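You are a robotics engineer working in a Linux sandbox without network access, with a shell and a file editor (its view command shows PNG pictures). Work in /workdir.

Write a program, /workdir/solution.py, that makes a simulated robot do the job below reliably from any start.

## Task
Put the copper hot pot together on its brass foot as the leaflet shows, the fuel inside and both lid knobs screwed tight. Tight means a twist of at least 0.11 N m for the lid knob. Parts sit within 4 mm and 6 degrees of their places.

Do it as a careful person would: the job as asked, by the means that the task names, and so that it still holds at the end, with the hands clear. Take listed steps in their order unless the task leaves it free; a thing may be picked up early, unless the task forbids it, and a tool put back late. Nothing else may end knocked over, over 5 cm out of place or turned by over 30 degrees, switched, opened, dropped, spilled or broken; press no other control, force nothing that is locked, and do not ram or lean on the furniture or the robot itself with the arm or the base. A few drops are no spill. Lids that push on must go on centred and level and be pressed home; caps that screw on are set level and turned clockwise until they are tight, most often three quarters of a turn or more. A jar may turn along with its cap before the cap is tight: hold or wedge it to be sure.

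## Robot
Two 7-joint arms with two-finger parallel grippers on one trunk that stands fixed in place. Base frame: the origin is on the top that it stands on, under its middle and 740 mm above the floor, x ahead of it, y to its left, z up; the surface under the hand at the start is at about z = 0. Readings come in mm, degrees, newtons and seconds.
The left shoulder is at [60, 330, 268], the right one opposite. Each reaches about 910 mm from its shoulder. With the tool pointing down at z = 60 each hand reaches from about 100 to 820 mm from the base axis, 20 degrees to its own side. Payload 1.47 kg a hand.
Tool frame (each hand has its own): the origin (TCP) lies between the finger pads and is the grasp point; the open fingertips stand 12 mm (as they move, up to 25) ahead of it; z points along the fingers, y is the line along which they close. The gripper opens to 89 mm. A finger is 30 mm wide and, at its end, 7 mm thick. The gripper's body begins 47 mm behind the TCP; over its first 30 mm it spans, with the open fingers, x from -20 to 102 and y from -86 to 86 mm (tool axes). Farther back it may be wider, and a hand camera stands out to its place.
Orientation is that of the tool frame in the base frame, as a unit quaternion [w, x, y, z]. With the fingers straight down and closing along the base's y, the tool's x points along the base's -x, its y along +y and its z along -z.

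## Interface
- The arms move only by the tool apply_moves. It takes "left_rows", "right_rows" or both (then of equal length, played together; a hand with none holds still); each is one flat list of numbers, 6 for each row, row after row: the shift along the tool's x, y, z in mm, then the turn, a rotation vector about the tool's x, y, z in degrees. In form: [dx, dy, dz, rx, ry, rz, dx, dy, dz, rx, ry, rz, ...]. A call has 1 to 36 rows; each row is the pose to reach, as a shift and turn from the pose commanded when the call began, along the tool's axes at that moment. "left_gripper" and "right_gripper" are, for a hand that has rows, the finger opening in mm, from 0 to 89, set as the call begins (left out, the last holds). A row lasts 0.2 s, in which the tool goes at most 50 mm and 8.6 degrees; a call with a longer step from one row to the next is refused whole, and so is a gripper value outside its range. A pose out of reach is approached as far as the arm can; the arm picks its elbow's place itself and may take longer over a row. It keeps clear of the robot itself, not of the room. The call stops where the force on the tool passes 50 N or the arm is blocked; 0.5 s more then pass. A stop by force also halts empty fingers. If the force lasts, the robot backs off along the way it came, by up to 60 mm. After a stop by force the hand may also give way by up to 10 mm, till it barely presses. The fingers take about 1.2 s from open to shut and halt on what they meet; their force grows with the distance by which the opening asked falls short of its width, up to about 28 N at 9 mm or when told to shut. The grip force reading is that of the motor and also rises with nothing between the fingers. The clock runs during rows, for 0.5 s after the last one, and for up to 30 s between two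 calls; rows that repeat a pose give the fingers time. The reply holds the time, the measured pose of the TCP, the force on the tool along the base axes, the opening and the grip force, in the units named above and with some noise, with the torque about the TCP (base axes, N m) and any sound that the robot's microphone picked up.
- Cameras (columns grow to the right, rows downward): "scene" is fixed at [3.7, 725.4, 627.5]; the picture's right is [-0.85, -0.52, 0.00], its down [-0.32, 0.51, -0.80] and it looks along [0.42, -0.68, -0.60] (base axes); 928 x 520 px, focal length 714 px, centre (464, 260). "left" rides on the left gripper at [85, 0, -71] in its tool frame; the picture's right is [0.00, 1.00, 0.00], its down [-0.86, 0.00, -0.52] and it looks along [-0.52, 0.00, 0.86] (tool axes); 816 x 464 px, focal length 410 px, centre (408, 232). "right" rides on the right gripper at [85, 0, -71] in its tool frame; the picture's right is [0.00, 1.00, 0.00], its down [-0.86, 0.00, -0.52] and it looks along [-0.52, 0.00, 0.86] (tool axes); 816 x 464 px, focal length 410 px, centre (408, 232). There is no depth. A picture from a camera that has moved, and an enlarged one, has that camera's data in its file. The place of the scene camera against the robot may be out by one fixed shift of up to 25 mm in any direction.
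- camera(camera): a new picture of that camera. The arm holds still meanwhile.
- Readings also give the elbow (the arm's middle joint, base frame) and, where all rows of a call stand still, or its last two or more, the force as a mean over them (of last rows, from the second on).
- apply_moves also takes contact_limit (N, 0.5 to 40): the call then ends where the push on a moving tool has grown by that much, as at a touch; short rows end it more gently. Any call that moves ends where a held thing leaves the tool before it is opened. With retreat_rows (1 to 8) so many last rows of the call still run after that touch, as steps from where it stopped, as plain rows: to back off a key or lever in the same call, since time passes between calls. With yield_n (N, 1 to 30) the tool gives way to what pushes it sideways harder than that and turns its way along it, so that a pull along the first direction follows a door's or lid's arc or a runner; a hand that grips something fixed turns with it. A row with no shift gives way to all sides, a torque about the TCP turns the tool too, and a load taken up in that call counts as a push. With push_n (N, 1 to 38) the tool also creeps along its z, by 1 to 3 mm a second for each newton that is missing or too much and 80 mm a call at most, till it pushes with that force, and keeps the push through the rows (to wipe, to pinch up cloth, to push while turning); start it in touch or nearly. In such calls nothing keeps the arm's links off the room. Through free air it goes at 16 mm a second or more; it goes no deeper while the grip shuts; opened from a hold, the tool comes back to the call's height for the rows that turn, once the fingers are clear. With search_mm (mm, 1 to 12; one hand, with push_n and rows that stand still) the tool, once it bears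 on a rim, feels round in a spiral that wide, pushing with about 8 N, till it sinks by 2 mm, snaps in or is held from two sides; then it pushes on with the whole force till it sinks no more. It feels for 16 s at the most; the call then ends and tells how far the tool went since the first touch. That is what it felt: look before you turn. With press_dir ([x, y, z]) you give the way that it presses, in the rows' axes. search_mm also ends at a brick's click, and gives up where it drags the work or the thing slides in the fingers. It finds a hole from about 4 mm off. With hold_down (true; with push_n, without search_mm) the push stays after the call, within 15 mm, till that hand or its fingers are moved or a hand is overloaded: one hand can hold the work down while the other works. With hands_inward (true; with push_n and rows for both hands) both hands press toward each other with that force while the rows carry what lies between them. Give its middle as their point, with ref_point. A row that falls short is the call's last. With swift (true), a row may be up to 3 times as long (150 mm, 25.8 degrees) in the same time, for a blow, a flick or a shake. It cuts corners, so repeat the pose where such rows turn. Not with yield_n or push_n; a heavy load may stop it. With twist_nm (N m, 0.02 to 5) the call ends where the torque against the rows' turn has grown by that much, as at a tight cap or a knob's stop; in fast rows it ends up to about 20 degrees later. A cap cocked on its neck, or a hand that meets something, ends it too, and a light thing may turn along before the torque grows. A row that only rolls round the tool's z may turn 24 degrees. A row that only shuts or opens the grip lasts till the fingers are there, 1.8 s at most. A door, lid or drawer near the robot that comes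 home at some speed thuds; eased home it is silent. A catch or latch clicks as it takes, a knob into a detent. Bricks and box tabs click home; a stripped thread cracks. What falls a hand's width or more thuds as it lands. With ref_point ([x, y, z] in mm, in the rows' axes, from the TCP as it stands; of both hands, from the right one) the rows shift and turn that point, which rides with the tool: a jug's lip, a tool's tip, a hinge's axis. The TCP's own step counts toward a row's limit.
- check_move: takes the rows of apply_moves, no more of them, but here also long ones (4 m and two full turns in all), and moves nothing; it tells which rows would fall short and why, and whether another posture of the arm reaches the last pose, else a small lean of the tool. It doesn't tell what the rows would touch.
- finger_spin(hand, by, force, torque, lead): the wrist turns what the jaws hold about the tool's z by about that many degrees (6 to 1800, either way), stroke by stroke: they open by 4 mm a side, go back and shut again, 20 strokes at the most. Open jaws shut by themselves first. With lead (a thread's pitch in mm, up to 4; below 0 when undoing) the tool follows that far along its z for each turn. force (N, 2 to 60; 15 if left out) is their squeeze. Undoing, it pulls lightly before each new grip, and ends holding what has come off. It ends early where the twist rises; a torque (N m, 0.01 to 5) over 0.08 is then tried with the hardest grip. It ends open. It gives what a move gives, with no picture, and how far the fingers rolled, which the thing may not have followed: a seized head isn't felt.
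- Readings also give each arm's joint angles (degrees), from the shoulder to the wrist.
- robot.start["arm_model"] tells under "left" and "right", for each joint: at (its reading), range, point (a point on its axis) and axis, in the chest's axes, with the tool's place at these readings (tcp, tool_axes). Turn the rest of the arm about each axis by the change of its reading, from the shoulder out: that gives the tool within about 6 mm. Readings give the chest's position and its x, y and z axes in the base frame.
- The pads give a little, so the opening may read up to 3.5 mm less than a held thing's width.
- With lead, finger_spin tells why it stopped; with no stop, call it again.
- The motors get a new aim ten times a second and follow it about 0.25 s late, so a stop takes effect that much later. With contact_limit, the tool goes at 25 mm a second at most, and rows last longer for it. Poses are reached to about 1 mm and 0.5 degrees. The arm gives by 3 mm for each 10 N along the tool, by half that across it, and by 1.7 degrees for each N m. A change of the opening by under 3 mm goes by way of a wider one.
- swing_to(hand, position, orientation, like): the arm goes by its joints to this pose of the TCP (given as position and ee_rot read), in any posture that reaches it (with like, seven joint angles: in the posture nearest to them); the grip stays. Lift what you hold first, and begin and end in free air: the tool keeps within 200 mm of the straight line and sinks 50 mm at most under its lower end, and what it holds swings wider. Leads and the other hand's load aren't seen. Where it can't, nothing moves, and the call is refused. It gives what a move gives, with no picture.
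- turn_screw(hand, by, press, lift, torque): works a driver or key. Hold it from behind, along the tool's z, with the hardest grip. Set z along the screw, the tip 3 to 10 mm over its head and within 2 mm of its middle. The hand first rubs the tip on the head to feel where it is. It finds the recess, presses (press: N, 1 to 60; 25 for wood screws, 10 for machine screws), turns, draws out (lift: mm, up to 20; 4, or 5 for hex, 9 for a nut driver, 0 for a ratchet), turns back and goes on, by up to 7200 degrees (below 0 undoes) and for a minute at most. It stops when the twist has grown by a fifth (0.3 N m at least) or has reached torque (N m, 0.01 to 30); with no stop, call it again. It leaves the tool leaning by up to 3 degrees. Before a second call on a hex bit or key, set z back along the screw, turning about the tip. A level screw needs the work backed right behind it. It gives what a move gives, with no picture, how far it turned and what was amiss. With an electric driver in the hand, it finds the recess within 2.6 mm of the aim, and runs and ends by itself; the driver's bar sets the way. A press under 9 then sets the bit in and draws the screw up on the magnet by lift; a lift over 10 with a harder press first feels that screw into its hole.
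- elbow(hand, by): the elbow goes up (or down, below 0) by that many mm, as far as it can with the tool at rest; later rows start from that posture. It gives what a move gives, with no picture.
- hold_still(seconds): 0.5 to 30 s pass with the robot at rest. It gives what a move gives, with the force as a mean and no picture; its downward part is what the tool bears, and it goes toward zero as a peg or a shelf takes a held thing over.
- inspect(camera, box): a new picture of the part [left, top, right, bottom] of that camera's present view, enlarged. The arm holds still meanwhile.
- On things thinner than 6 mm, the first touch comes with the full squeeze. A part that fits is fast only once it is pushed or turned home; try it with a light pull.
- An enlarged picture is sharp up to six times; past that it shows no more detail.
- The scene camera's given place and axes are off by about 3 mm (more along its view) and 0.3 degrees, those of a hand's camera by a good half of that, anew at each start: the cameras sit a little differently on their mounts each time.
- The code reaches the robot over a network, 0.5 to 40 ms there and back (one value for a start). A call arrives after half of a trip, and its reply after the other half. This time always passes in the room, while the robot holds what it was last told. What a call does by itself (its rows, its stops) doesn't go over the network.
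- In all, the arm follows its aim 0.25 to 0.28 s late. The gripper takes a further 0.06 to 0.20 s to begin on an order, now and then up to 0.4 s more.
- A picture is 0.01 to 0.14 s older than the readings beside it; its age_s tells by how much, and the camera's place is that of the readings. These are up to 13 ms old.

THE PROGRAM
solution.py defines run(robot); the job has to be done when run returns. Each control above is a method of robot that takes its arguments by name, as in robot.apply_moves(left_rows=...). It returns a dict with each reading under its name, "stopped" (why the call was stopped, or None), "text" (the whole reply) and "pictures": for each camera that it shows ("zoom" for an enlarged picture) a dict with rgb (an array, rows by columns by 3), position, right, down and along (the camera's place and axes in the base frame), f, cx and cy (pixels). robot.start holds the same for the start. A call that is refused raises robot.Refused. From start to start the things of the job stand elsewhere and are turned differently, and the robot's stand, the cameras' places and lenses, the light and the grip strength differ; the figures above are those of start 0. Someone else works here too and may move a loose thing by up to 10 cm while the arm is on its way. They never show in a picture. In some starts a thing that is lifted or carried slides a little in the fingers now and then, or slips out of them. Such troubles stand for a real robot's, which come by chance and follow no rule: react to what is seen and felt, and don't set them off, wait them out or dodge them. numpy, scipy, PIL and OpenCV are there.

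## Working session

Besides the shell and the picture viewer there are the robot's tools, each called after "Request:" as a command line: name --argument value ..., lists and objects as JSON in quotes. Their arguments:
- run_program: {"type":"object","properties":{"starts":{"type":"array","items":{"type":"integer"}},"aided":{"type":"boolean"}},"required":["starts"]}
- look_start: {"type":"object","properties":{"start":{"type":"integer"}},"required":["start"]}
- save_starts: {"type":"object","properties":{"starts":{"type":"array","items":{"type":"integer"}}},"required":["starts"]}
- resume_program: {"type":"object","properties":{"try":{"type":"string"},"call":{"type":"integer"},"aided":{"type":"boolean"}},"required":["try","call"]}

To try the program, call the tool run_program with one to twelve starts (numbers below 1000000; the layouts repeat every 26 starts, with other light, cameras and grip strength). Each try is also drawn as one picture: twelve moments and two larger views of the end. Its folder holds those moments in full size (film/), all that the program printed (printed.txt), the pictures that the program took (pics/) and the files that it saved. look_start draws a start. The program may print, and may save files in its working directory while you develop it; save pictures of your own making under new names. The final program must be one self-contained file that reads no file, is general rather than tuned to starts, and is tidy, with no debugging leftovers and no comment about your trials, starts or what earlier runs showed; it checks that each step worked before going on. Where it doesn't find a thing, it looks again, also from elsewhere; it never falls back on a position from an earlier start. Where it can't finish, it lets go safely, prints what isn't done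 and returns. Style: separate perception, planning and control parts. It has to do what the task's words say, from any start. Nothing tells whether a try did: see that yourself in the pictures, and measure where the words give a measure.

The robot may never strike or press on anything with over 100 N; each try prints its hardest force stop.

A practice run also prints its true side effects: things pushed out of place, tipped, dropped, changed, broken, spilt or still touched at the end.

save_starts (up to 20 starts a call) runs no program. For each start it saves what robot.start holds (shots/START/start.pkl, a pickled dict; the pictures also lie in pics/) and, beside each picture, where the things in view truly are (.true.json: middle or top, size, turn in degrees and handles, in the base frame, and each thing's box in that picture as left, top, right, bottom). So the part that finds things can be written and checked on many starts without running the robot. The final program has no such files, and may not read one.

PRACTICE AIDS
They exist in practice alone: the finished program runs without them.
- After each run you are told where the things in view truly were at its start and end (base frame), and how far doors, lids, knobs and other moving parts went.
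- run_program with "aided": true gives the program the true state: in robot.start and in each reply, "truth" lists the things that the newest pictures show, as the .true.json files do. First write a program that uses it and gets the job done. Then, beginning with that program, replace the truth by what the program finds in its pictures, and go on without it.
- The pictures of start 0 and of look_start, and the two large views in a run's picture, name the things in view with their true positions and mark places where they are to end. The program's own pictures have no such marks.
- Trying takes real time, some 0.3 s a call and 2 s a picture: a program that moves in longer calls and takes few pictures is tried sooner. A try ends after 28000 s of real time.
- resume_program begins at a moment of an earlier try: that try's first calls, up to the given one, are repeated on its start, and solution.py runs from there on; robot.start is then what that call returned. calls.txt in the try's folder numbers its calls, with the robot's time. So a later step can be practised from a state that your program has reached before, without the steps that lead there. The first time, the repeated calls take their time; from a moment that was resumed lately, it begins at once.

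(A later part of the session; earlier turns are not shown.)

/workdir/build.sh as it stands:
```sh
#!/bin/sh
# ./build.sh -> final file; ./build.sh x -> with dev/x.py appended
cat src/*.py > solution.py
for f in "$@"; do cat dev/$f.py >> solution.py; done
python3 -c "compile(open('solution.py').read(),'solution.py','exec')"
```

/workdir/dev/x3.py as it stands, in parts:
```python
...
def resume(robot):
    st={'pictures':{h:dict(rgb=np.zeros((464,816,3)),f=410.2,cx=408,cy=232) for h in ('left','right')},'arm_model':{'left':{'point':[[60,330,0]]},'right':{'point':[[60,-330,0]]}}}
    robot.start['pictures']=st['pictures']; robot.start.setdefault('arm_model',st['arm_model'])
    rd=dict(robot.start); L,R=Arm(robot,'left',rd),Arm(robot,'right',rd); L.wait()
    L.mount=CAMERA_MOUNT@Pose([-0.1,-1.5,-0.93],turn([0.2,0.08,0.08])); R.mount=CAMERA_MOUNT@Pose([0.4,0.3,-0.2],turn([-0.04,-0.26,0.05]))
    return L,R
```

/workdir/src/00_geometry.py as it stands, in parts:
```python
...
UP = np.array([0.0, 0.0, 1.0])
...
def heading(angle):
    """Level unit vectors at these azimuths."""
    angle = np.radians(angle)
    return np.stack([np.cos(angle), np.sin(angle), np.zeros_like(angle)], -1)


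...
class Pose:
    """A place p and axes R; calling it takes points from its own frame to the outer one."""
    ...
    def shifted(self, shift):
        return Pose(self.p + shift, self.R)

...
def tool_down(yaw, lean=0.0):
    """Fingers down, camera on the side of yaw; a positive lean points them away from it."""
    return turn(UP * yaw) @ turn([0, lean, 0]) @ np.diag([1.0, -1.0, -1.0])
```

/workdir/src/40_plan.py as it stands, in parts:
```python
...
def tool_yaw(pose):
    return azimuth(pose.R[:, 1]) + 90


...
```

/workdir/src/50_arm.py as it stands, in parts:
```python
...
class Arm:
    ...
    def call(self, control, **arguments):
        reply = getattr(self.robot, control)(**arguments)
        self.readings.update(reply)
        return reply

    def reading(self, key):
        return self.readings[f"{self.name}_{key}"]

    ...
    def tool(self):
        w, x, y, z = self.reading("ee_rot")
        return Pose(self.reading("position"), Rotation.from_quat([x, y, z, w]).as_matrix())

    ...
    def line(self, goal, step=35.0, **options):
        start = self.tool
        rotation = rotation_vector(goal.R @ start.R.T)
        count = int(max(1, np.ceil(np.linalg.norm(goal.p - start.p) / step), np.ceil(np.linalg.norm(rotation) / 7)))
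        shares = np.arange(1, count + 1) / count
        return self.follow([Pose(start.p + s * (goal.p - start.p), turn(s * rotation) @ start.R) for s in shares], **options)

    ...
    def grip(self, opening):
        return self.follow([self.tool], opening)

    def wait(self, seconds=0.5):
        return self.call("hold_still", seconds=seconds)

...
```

View /workdir/v/a.png

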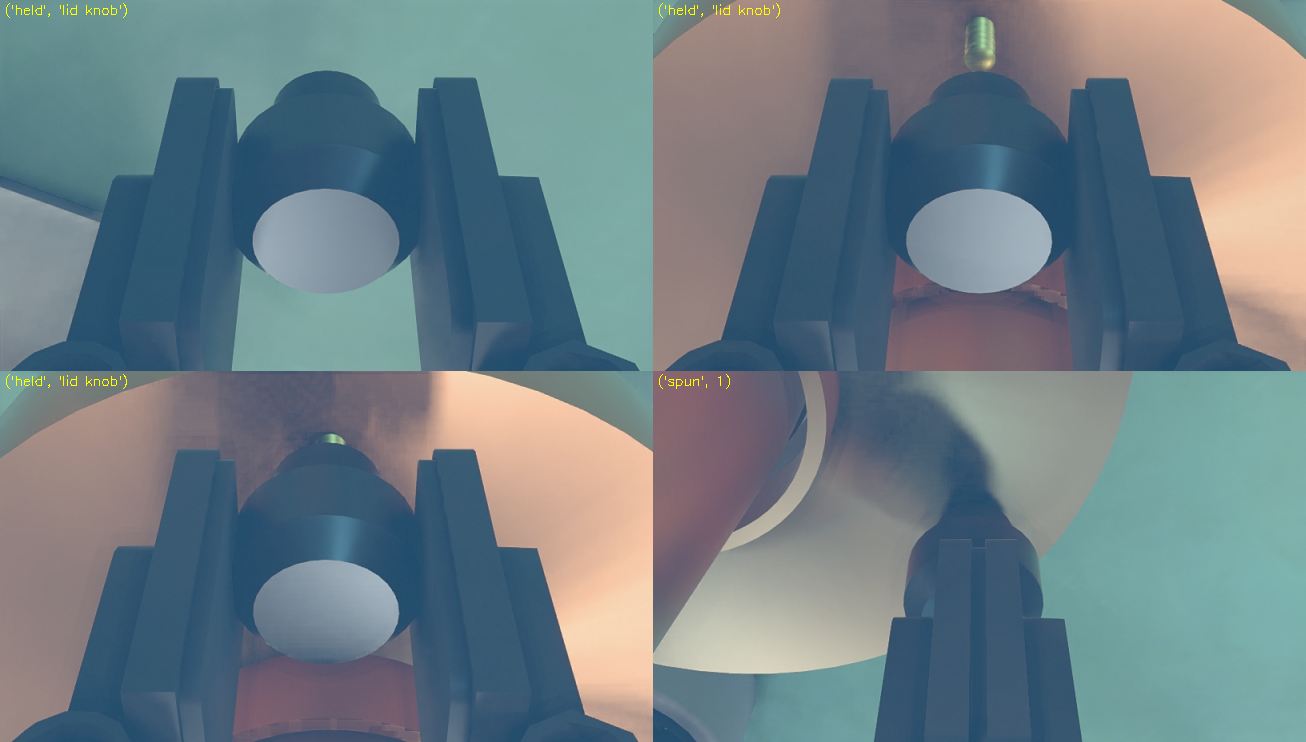

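View /workdir/runs/010_start4/film.png

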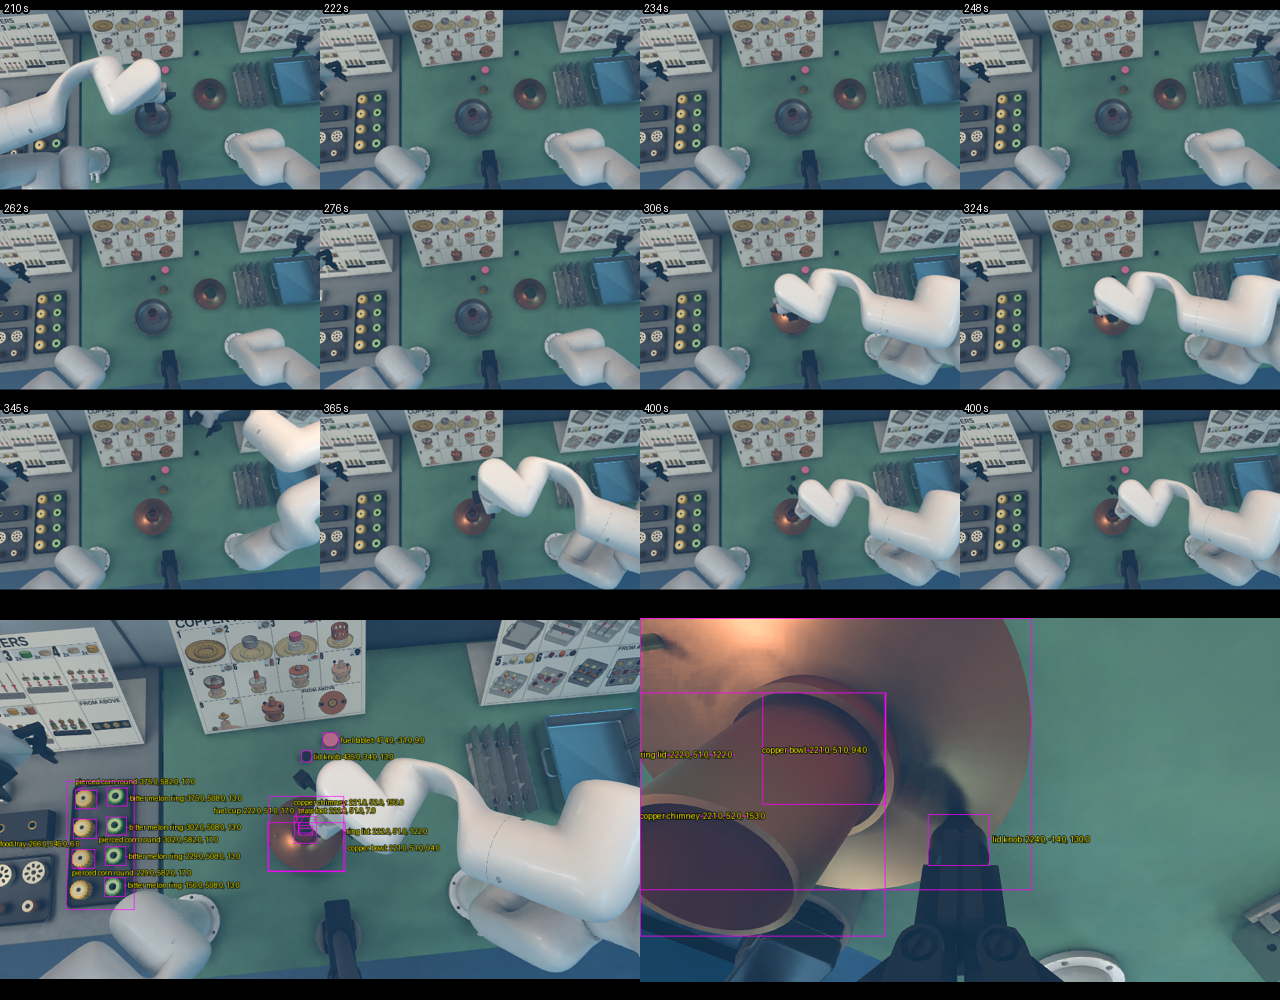

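```bash
cd /workdir
cat > dev/x6.py <<'E'
def run(robot):
    L,R=resume(robot)
    lid=np.array([221.9,51.7,106.2]); stud=lid+65*heading(-86); h=Pose([0.74,0.19,34.42],np.diag([1,-1,-1.]))
    def S(tag,r): print(tag,r['stopped'],(R.tool@h).p-stud,'yaw %.1f'%tool_yaw(R.tool),R.opening,R.reading('ft_force'),r.get('right_mean force'),R.reading('wrist_torque'),[l for l in r['text'].split('\n') if not l.startswith(('left','right','chest','time'))])
    def K(): print([ (t['name'][-5:],t['centre'],t['yaw'],t['tilt']) for t in R.call('inspect',camera='right',box=[208,200,608,426])['truth'] if t['name'] in('lid knob','ring lid','copper chimney')])
    def roll(by,n,**kw):
        rows=[]
        for i in range(1,n+1): rows+=[0,0,0,0,0,by*i/n]
        return R.call('apply_moves',right_rows=[float(v) for v in rows],**kw)
    S('push3',R.call('apply_moves',right_rows=[0.]*6*15,push_n=3))
    S('push6',R.call('apply_moves',right_rows=[0.]*6*15,push_n=6))
    if (R.tool@h).p[2]-stud[2]>14: S('search',R.call('apply_moves',right_rows=[0.]*6*5,push_n=6,search_mm=2))
    K()
    r=roll(30,5,push_n=3,twist_nm=0.06); S('turn',r)
    for k in range(16):
        R.grip(33); R.line(Pose([*stud[:2],stud[2]+11.3+35],tool_down(-86+30))); R.grip(0); S('regrip',R.wait())
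        r=roll(60,8,push_n=2,twist_nm=0.06); S('turn',r); K()
        if r['stopped']: break
    for k in range(12):
        r=roll(2,1); r=R.wait(); tq=[R.wait()['right_wrist_torque'][2] for i in range(4)]; S('step %.3f'%np.mean(tq),r)
        if abs(np.mean(tq))>0.2: break
    K(); R.grip(40); R.line(R.tool.shifted(UP*60)); K()
E
./build.sh x3 x6
```

```text
(no output)
```

Request:
resume_program --try "010_start4" --call 295 --aided true

```text
start 4: the program ran to its end; ended at 581 s after 177 calls; force stops 0; side effects: none; picture: runs/011_start4/film.png
truly, at the start (base frame, mm): brass foot middle [222.0, 51.0, 7.0], turned 161.0 degrees; fuel cup middle [387.0, 238.0, 11.0], turned 6.0 degrees; fuel tablet middle [488.0, -118.0, 9.0], turned 90.0 degrees; vented stand middle [461.0, 337.0, 29.0], turned 89.0 degrees; copper bowl middle [226.0, 259.0, 38.0], turned 14.0 degrees; copper chimney middle [385.0, 103.0, 35.0], turned -5.0 degrees; ring lid middle [327.0, -240.0, 16.0], turned -59.0 degrees; brass damper middle [370.0, -13.0, 16.0], turned -4.0 degrees; lid knob middle [551.0, -204.0, 13.0], turned -3.0 degrees; lid knob middle [435.0, 34.0, 13.0], turned -34.0 degrees; copper pot leaflet middle [629.0, 84.0, 133.0], turned -88.0 degrees; slotted divider middle [346.0, -386.0, 37.0], turned 0.0 degrees; slotted divider middle [346.0, -421.0, 37.0], turned 0.0 degrees; slotted divider middle [346.0, -456.0, 37.0], turned 0.0 degrees; divider rack middle [346.0, -439.0, 14.0], turned -90.0 degrees; slotted divider middle [346.0, -491.0, 37.0], turned 0.0 degrees
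truly, at the end (base frame, mm): brass foot middle [222.0, 51.0, 7.0], turned 161.0 degrees; fuel cup middle [223.0, 51.0, 17.0], turned -23.0 degrees; fuel tablet middle [474.0, -31.0, 9.0], turned 93.0 degrees; copper bowl middle [222.0, 51.0, 94.0], turned -86.0 degrees; copper chimney middle [222.0, 51.0, 153.0], turned -5.0 degrees; ring lid middle [224.0, 52.0, 122.0], turned -87.0 degrees; brass damper middle [370.0, -13.0, 16.0], turned -4.0 degrees; lid knob middle [227.0, -13.0, 128.0], turned 33.0 degrees; lid knob middle [435.0, 34.0, 13.0], turned -34.0 degrees; bitter melon ring middle [302.0, 508.0, 13.0], turned 124.0 degrees; bitter melon ring middle [375.0, 508.0, 13.0], turned 141.0 degrees; pierced corn round middle [302.0, 582.0, 17.0], turned 124.0 degrees; pierced corn round middle [375.0, 582.0, 17.0], turned 141.0 degrees; bitter melon ring middle [229.0, 508.0, 13.0], turned 107.0 degrees; food tray middle [266.0, 545.0, 6.0], turned -90.0 degrees; pierced corn round middle [229.0, 582.0, 17.0], turned 107.0 degrees
-13.0, 128.0], 177.0, 0), (' knob', [435.0, 34.0, 13.0], -34.0, 0)]
regrip None [ 0.37 -0.14 11.38] yaw -55.6 25.0 [0.1, -0.4, -0.7] [-0.54, -0.62, 0.16] [0.03, -0.01, -0.01] []
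turn None [-0.37 -0.   11.28] yaw 244.1 25.0 [0.1, -0.9, 0.8] None [-0.02, -0.03, 0.0] []
[('imney', [222.0, 51.0, 153.0], -5.0, 0), ('g lid', [224.0, 52.0, 122.0], -87.0, 0), (' knob', [227.0, -13.0, 128.0], 117.0, 0), (' knob', [435.0, 34.0, 13.0], -34.0, 0)]
regrip None [ 0.5  -0.71 10.58] yaw -55.9 24.8 [0.6, -0.6, 0.7] [-0.13, -0.42, -0.02] [-0.01, 0.01, -0.04] []
turn None [-0.54 -0.39 10.38] yaw 244.1 24.8 [-0.8, -0.7, 2.4] None [-0.01, 0.02, 0.03] []
[('imney', [222.0, 51.0, 153.0], -5.0, 0), ('g lid', [224.0, 52.0, 122.0], -87.0, 0), (' knob', [227.0, -13.0, 128.0], 57.0, 0), (' knob', [435.0, 34.0, 13.0], -34.0, 0)]
step -0.030 None [-0.56 -0.37 10.38] yaw 242.3 24.8 [0.5, -0.2, -0.5] [-0.32, -0.14, 0.07] [-0.01, -0.01, -0.04] []
step 0.033 None [-0.68 -0.35 10.38] yaw 240.0 24.8 [-0.8, -0.8, -0.2] [-0.02, -0.26, -0.27] [-0.01, 0.0, -0.01] []
step 0.007 None [-0.69 -0.33 10.38] yaw 238.0 24.8 [-0.5, 0.0, 0.8] [0.19, -0.26, 0.09] [-0.03, 0.02, 0.01] []
step 0.018 None [-0.71 -0.31 10.38] yaw 236.3 24.8 [0.3, 0.5, 0.5] [-0.46, 0.18, 0.03] [-0.02, 0.02, 0.05] []
step -0.015 None [-1.49 -0.45 10.48] yaw 234.0 24.8 [-0.3, -0.1, -0.6] [-0.07, -0.04, -0.04] [-0.01, -0.01, 0.0] []
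step 0.015 None [-1.36 -0.53 10.48] yaw 232.0 24.8 [-0.9, 0.0, 0.4] [0.04, -0.2, 0.2] [-0.02, -0.03, 0.01] []
step 0.022 None [-0.51 -0.5  10.38] yaw 230.1 24.8 [-1.0, -1.2, 0.3] [-1.35, -0.85, 0.41] [0.0, 0.0, 0.04] []
step 0.007 None [-0.36 -0.45 10.38] yaw 228.0 24.8 [0.1, -0.3, 0.1] [-0.08, 0.27, 0.16] [0.03, -0.05, -0.03] []
step 0.028 None [-0.44 -0.45 10.38] yaw 226.1 24.8 [0.7, 0.2, -0.4] [-0.51, -0.28, 0.32] [0.02, 0.0, 0.04] []
step 0.022 None [-0.23 -0.19 10.38] yaw 224.0 24.8 [-1.7, -2.9, 2.9] [-1.51, -2.64, 3.25] [-0.02, 0.05, 0.0] []
step 0.023 None [-0.34 -0.07 10.38] yaw 222.3 24.8 [-0.2, -0.3, 2.3] [-0.11, -1.08, 2.84] [-0.04, 0.02, 0.02] []
step 0.007 None [-0.48  0.03 10.38] yaw 220.1 24.8 [-1.0, 0.6, 0.1] [-0.32, 0.43, 0.05] [-0.02, -0.02, 0.0] []
[('imney', [222.0, 51.0, 153.0], -5.0, 0), ('g lid', [224.0, 52.0, 122.0], -87.0, 0), (' knob', [227.0, -13.0, 128.0], 33.0, 0), (' knob', [435.0, 34.0, 13.0], -34.0, 0)]
[('imney', [222.0, 51.0, 153.0], -5.0, 0), ('g lid', [224.0, 52.0, 122.0], -87.0, 0), (' knob', [227.0, -13.0, 128.0], 33.0, 0), (' knob', [435.0, 34.0, 13.0], -34.0, 0)]
```

```bash
cd /workdir; head -6 runs/011_start4/printed.txt | cut -c1-260; grep -a "^\[" runs/011_start4/printed.txt | sed 's/.*g lid., //; s/(. knob., \[435.*//' | tr '\n' ' ' | sed 's/\.0//g; s/(. knob.,//g'; echo; grep -a "^turn" runs/011_start4/printed.txt | cut -c1-120
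```

```text
push3 None [-0.73  0.44 16.48] yaw -86.4 24.4 [-0.4, 0.8, -0.3] [-0.23, -0.68, 1.57] [0.0, 0.01, -0.02] []
push6 None [-0.73  0.14 12.18] yaw -86.4 24.4 [-1.8, -2.6, 5.3] [-0.89, -2.05, 5.15] [-0.07, 0.01, 0.04] []
[('imney', [222.0, 51.0, 153.0], -5.0, 0), ('g lid', [221.0, 53.0, 122.0], -86.0, 0), (' knob', [226.0, -12.0, 130.0], -29.0, 0), (' knob', [435.0, 34.0, 13.0], -34.0, 0)]
turn None [-1.09  0.33 12.08] yaw 243.8 24.4 [-0.7, -0.8, 2.2] None [-0.03, 0.05, 0.01] []
regrip None [ 0.83 -0.52 12.88] yaw -55.9 24.8 [0.6, -1.1, 0.5] [-0.06, -0.33, 0.1] [0.02, 0.02, 0.03] []
turn None [-0.35 -0.31 12.88] yaw 244.2 24.8 [-1.0, -1.9, 1.8] None [-0.03, 0.05, 0.0] []
[221, 53, 122], -86, 0),  [226, -12, 130], -29, 0),  [222, 53, 122], -86, 0),  [227, -12, 130], -119, 0),  [222, 53, 122], -86, 0),  [227, -12, 130], -179, 0),  [223, 53, 122], -86, 0),  [227, -12, 130], 120, 0),  [223, 52, 122], -86, 0),  [227, -13, 129], 59, 0),  [222, 51, 122], -87, 0),  [225, -14, 129], -1, 0),  [224, 52, 122], -87, 0),  [227, -13, 129], -61, 0),  [223, 52, 122], -87, 0),  [226, -13, 129], -121, 0),  [223, 52, 122], -87, 0),  [226, -13, 129], 179, 0),  [223, 52, 122], -87, 0),  [226, -13, 129], 118, 0),  [223, 52, 122], -88, 0),  [226, -13, 129], 58, 0),  [223, 52, 122], -87, 0),  [227, -13, 128], -2, 0),  [223, 52, 122], -87, 0),  [226, -13, 128], -62, 0),  [223, 52, 122], -87, 0),  [226, -13, 128], -123, 0),  [224, 52, 122], -87, 0),  [227, -13, 128], 177, 0),  [224, 52, 122], -87, 0),  [227, -13, 128], 117, 0),  [224, 52, 122], -87, 0),  [227, -13, 128], 57, 0),  [224, 52, 122], -87, 0),  [227, -13, 128], 33, 0),  [224, 52, 122], -87, 0),  [227, -13, 128], 33, 0),  
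turn None [-1.09  0.33 12.08] yaw 243.8 24.4 [-0.7, -0.8, 2.2] None [-0.03, 0.05, 0.01] []
turn None [-0.35 -0.31 12.88] yaw 244.2 24.8 [-1.0, -1.9, 1.8] None [-0.03, 0.05, 0.0] []
turn None [-0.59  0.03 11.98] yaw 243.8 25.0 [-0.7, -0.8, 2.0] None [-0.02, 0.02, -0.02] []
turn None [-0.39 -0.78 10.98] yaw 243.9 24.6 [-0.2, 1.0, 0.2] None [-0.07, -0.06, 0.0] []
turn None [-0.56 -0.78 12.38] yaw 244.2 24.6 [-1.2, -1.3, 3.2] None [-0.01, 0.06, 0.0] []
turn None [-1.71 -0.45 12.28] yaw 244.0 24.7 [0.1, 0.4, -0.3] None [0.04, 0.0, 0.01] []
turn None [ 0.25 -0.61 12.08] yaw 243.9 24.3 [-0.7, -0.7, 3.0] None [0.0, 0.0, 0.03] []
turn None [-0.42 -0.09 11.78] yaw 243.9 24.9 [0.0, 0.4, -0.1] None [0.0, 0.05, 0.02] []
turn None [-0.49 -0.37 10.98] yaw 244.1 25.0 [-0.2, -0.4, 3.2] None [-0.05, 0.0, -0.01] []
turn None [-1.09 -0.58 12.28] yaw 244.0 24.8 [-1.5, -0.3, 3.1] None [0.02, 0.0, 0.04] []
turn None [-1.13 -0.56 11.28] yaw 244.2 24.8 [-0.8, 0.3, -1.3] None [-0.02, 0.01, 0.01] []
turn None [-0.6  -0.22 11.08] yaw 243.8 24.6 [-0.8, -1.9, 3.0] None [-0.01, 0.03, 0.01] []
turn None [-0.5  -0.25 11.78] yaw 244.5 24.8 [-0.4, -0.3, 1.8] None [0.02, 0.0, 0.0] []
turn None [-0.64 -0.76 11.28] yaw 243.3 24.7 [-0.3, -1.2, 3.0] None [-0.01, 0.02, 0.06] []
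turn None [-0.56 -0.85 12.88] yaw 243.8 24.6 [0.2, -1.0, -0.6] None [-0.01, -0.01, 0.01] []
turn None [-0.37 -0.   11.28] yaw 244.1 25.0 [0.1, -0.9, 0.8] None [-0.02, -0.03, 0.0] []
turn None [-0.54 -0.39 10.38] yaw 244.1 24.8 [-0.8, -0.7, 2.4] None [-0.01, 0.02, 0.03] []
```

```bash
cd /workdir && cat build.sh && wc -l src/* dev/* && cat src/00_geometry.py src/10_parts.py
```

```text
#!/bin/sh
# ./build.sh -> final file; ./build.sh x -> with dev/x.py appended
cat src/*.py > solution.py
for f in "$@"; do cat dev/$f.py >> solution.py; done
python3 -c "compile(open('solution.py').read(),'solution.py','exec')"
  102 src/00_geometry.py
   89 src/10_parts.py
  258 src/20_fit.py
   29 src/40_plan.py
   73 src/50_arm.py
    0 dev/cc4.pkl
   15 dev/env.py
   23 dev/g1.py
   44 dev/g2.py
   30 dev/g3.py
   25 dev/g4.py
   19 dev/g5.py
   36 dev/geo.py
    1 dev/m4.npy
    8 dev/show.py
   20 dev/t1.py
   23 dev/t2.py
   30 dev/t3.py
   33 dev/t4.py
   20 dev/x1.py
   30 dev/x2.py
   65 dev/x3.py
   25 dev/x4.py
   14 dev/x5.py
   22 dev/x6.py
   71 dev/xlib.py
 1105 total
"""Assemble the copper hot pot on its brass foot, in the order of its leaflet.

Every part is a solid of revolution. The hand cameras find the parts by their rims, measure
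each one again in the fingers, and check it once it is let go. Lengths are in mm, angles in
degrees, forces in N and torques in N m.
"""
from dataclasses import dataclass
from functools import cached_property

import cv2
import numpy as np
from scipy.optimize import least_squares
from scipy.spatial.transform import Rotation


# ======================================================================================
# Geometry
# ======================================================================================

UP = np.array([0.0, 0.0, 1.0])


def wrap(angle, period=360.0):
    return (angle + period / 2) % period - period / 2


def unit(vector):
    return vector / (np.linalg.norm(vector, axis=-1, keepdims=True) + 1e-12)


def heading(angle):
    """Level unit vectors at these azimuths."""
    angle = np.radians(angle)
    return np.stack([np.cos(angle), np.sin(angle), np.zeros_like(angle)], -1)


def azimuth(vector):
    return float(np.degrees(np.arctan2(vector[1], vector[0])))


def turn(rotation_vector):
    return Rotation.from_rotvec(np.asarray(rotation_vector, float), degrees=True).as_matrix()


def rotation_vector(matrix):
    return Rotation.from_matrix(matrix).as_rotvec(degrees=True)


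def turn_between(start, end):
    """The shortest rotation that takes one unit vector to another."""
    axis = np.cross(start, end)
    return turn(unit(axis) * np.degrees(np.arctan2(np.linalg.norm(axis), start @ end)))


def level_distance(a, b):
    return float(np.hypot(a[0] - b[0], a[1] - b[1]))


class Pose:
    """A place p and axes R; calling it takes points from its own frame to the outer one."""

    def __init__(self, p=(0, 0, 0), R=None):
        self.p = np.array(p, float)
        self.R = np.eye(3) if R is None else np.array(R, float)

    def __call__(self, points):
        return np.asarray(points, float) @ self.R.T + self.p

    def __matmul__(self, other):
        return Pose(self(other.p), self.R @ other.R)

    def inverse(self):
        return Pose(-self.R.T @ self.p, self.R.T)

    def shifted(self, shift):
        return Pose(self.p + shift, self.R)

    def turned(self, rotation, pivot):
        return Pose(pivot + rotation @ (self.p - pivot), rotation @ self.R)

    @property
    def axis(self):
        return self.R[:, 2]

    @property
    def yaw(self):
        return azimuth(self.R[:, 0])

    @property
    def tilt(self):
        return float(np.degrees(np.arccos(np.clip(self.R[2, 2], -1, 1))))


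def upright(place, yaw=0.0):
    return Pose(place, turn(UP * yaw))


def tool_down(yaw, lean=0.0):
    """Fingers down, camera on the side of yaw; a positive lean points them away from it."""
    return turn(UP * yaw) @ turn([0, lean, 0]) @ np.diag([1.0, -1.0, -1.0])


# ======================================================================================
# The parts and the hand
# ======================================================================================

@dataclass(frozen=True)
class Shape:
    """A solid of revolution, with (radius, height) pairs measured from its underside."""
    name: str
    profile: tuple          # closed outline of its section
    rims: tuple             # the circles that show as crisp edges

    @cached_property
    def radius(self):
        return max(r for r, _ in self.profile)

    @cached_property
    def height(self):
        return max(z for _, z in self.profile)


FOOT = Shape(
    "brass foot",
    ((0, 0), (73, 0), (73, 14), (70, 14), (67.2, 6), (42, 6), (42, 11), (39, 14), (30, 14),
     (27.3, 11), (27.3, 6), (0, 6)),
    ((73, 14), (70, 14), (39, 14), (30, 14), (27.3, 11)))
CUP = Shape(
    "fuel cup",
    ((0, 0), (25, 0), (26, 1), (26, 22), (24, 22), (24, 3), (0, 3)),
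    ((26, 22), (24, 22)))
TABLET = Shape(
    "fuel tablet",
    ((0, 0), (19.4, 0), (19.4, 17.4), (0, 17.4)),
    ((19.4, 17.4), (19.4, 0.6)))
STAND = Shape(
    "vented stand",
    ((43.2, 0), (45, 0), (45, 58), (43.2, 58)),
    ((45, 58), (43.2, 58)))
BOWL = Shape(
    "copper bowl",
    ((28, 0), (41, 0), (42, 6), (52, 6), (68, 14), (77, 28), (80, 42), (80, 56.2), (77.5, 56.2),
     (77.5, 42), (74, 28), (66, 17), (50, 12), (30, 14), (24.4, 62.3), (20.6, 62.3),
     (20.6, 71), (18.7, 75), (17.2, 75), (17.2, 60.5)),
    ((80, 56.2), (77.5, 56.2), (24.4, 62.3), (18.7, 75), (17.2, 75)))
CHIMNEY = Shape(
    "copper chimney",
    ((22.4, 0), (24.4, 0), (20, 70), (17.9, 70)),
    ((20, 70), (17.9, 70), (24.4, 0)))
LID = Shape(
    "ring lid",
    ((73, 0), (75, 0), (76, 6), (81, 6), (81, 9), (29.5, 19), (29.5, 31.3), (26.4, 31.3),
     (26.4, 16), (73, 6)),
    ((81, 9), (29.5, 31.3), (26.4, 31.3), (26.5, 16)))
KNOB = Shape(
    "lid knob",
    ((0, 0), (7.5, 0), (7.5, 7), (12.5, 11), (12.5, 21), (9, 25), (0, 25)),
    ((12.5, 21), (9, 25), (12.5, 11), (7.5, 0)))
DAMPER = Shape(
    "brass damper",
    ((0, 0), (13, 0), (16.5, 4), (16.5, 8), (23, 8), (23, 11), (5, 15), (5, 20), (8, 20),
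     (8, 30), (6, 32), (0, 32)),
    ((23, 11), (23, 8), (8, 30), (6, 32), (8, 20)))

CAMERA_MOUNT = Pose([85, 0, -71], turn([0, -31.15, 0]) @ turn([0, 0, 90]))     # as drawn, in the tool frame
MAX_OPENING = 89.0


def fingertip_reach(opening):
    """How far the fingertips stand ahead of the TCP; the linkage carries them on an arc."""
    return float(np.interp(opening, (0, 25, 40, 50, 60, 75, 89), (24.4, 25.1, 24.3, 23, 21.1, 17.2, 12.3)))


def finger_boxes(opening):
    """Low and high corners of boxes that enclose the two fingers, in the tool frame."""
    tip, inner = fingertip_reach(opening), opening / 2
    boxes = []
    for thickness, back, front in ((8, 60, -1), (15, 60, 15), (30, 80, 38)):
        for side in (1, -1):
            near, far = sorted((side * (inner - 0.3), side * (inner + thickness)))
            boxes.append(((-16.5, near, tip - back), (16.5, far, tip - front)))
    return np.array(boxes)


@dataclass
class Body:
    """A part at a pose."""
    shape: Shape
    pose: Pose
```

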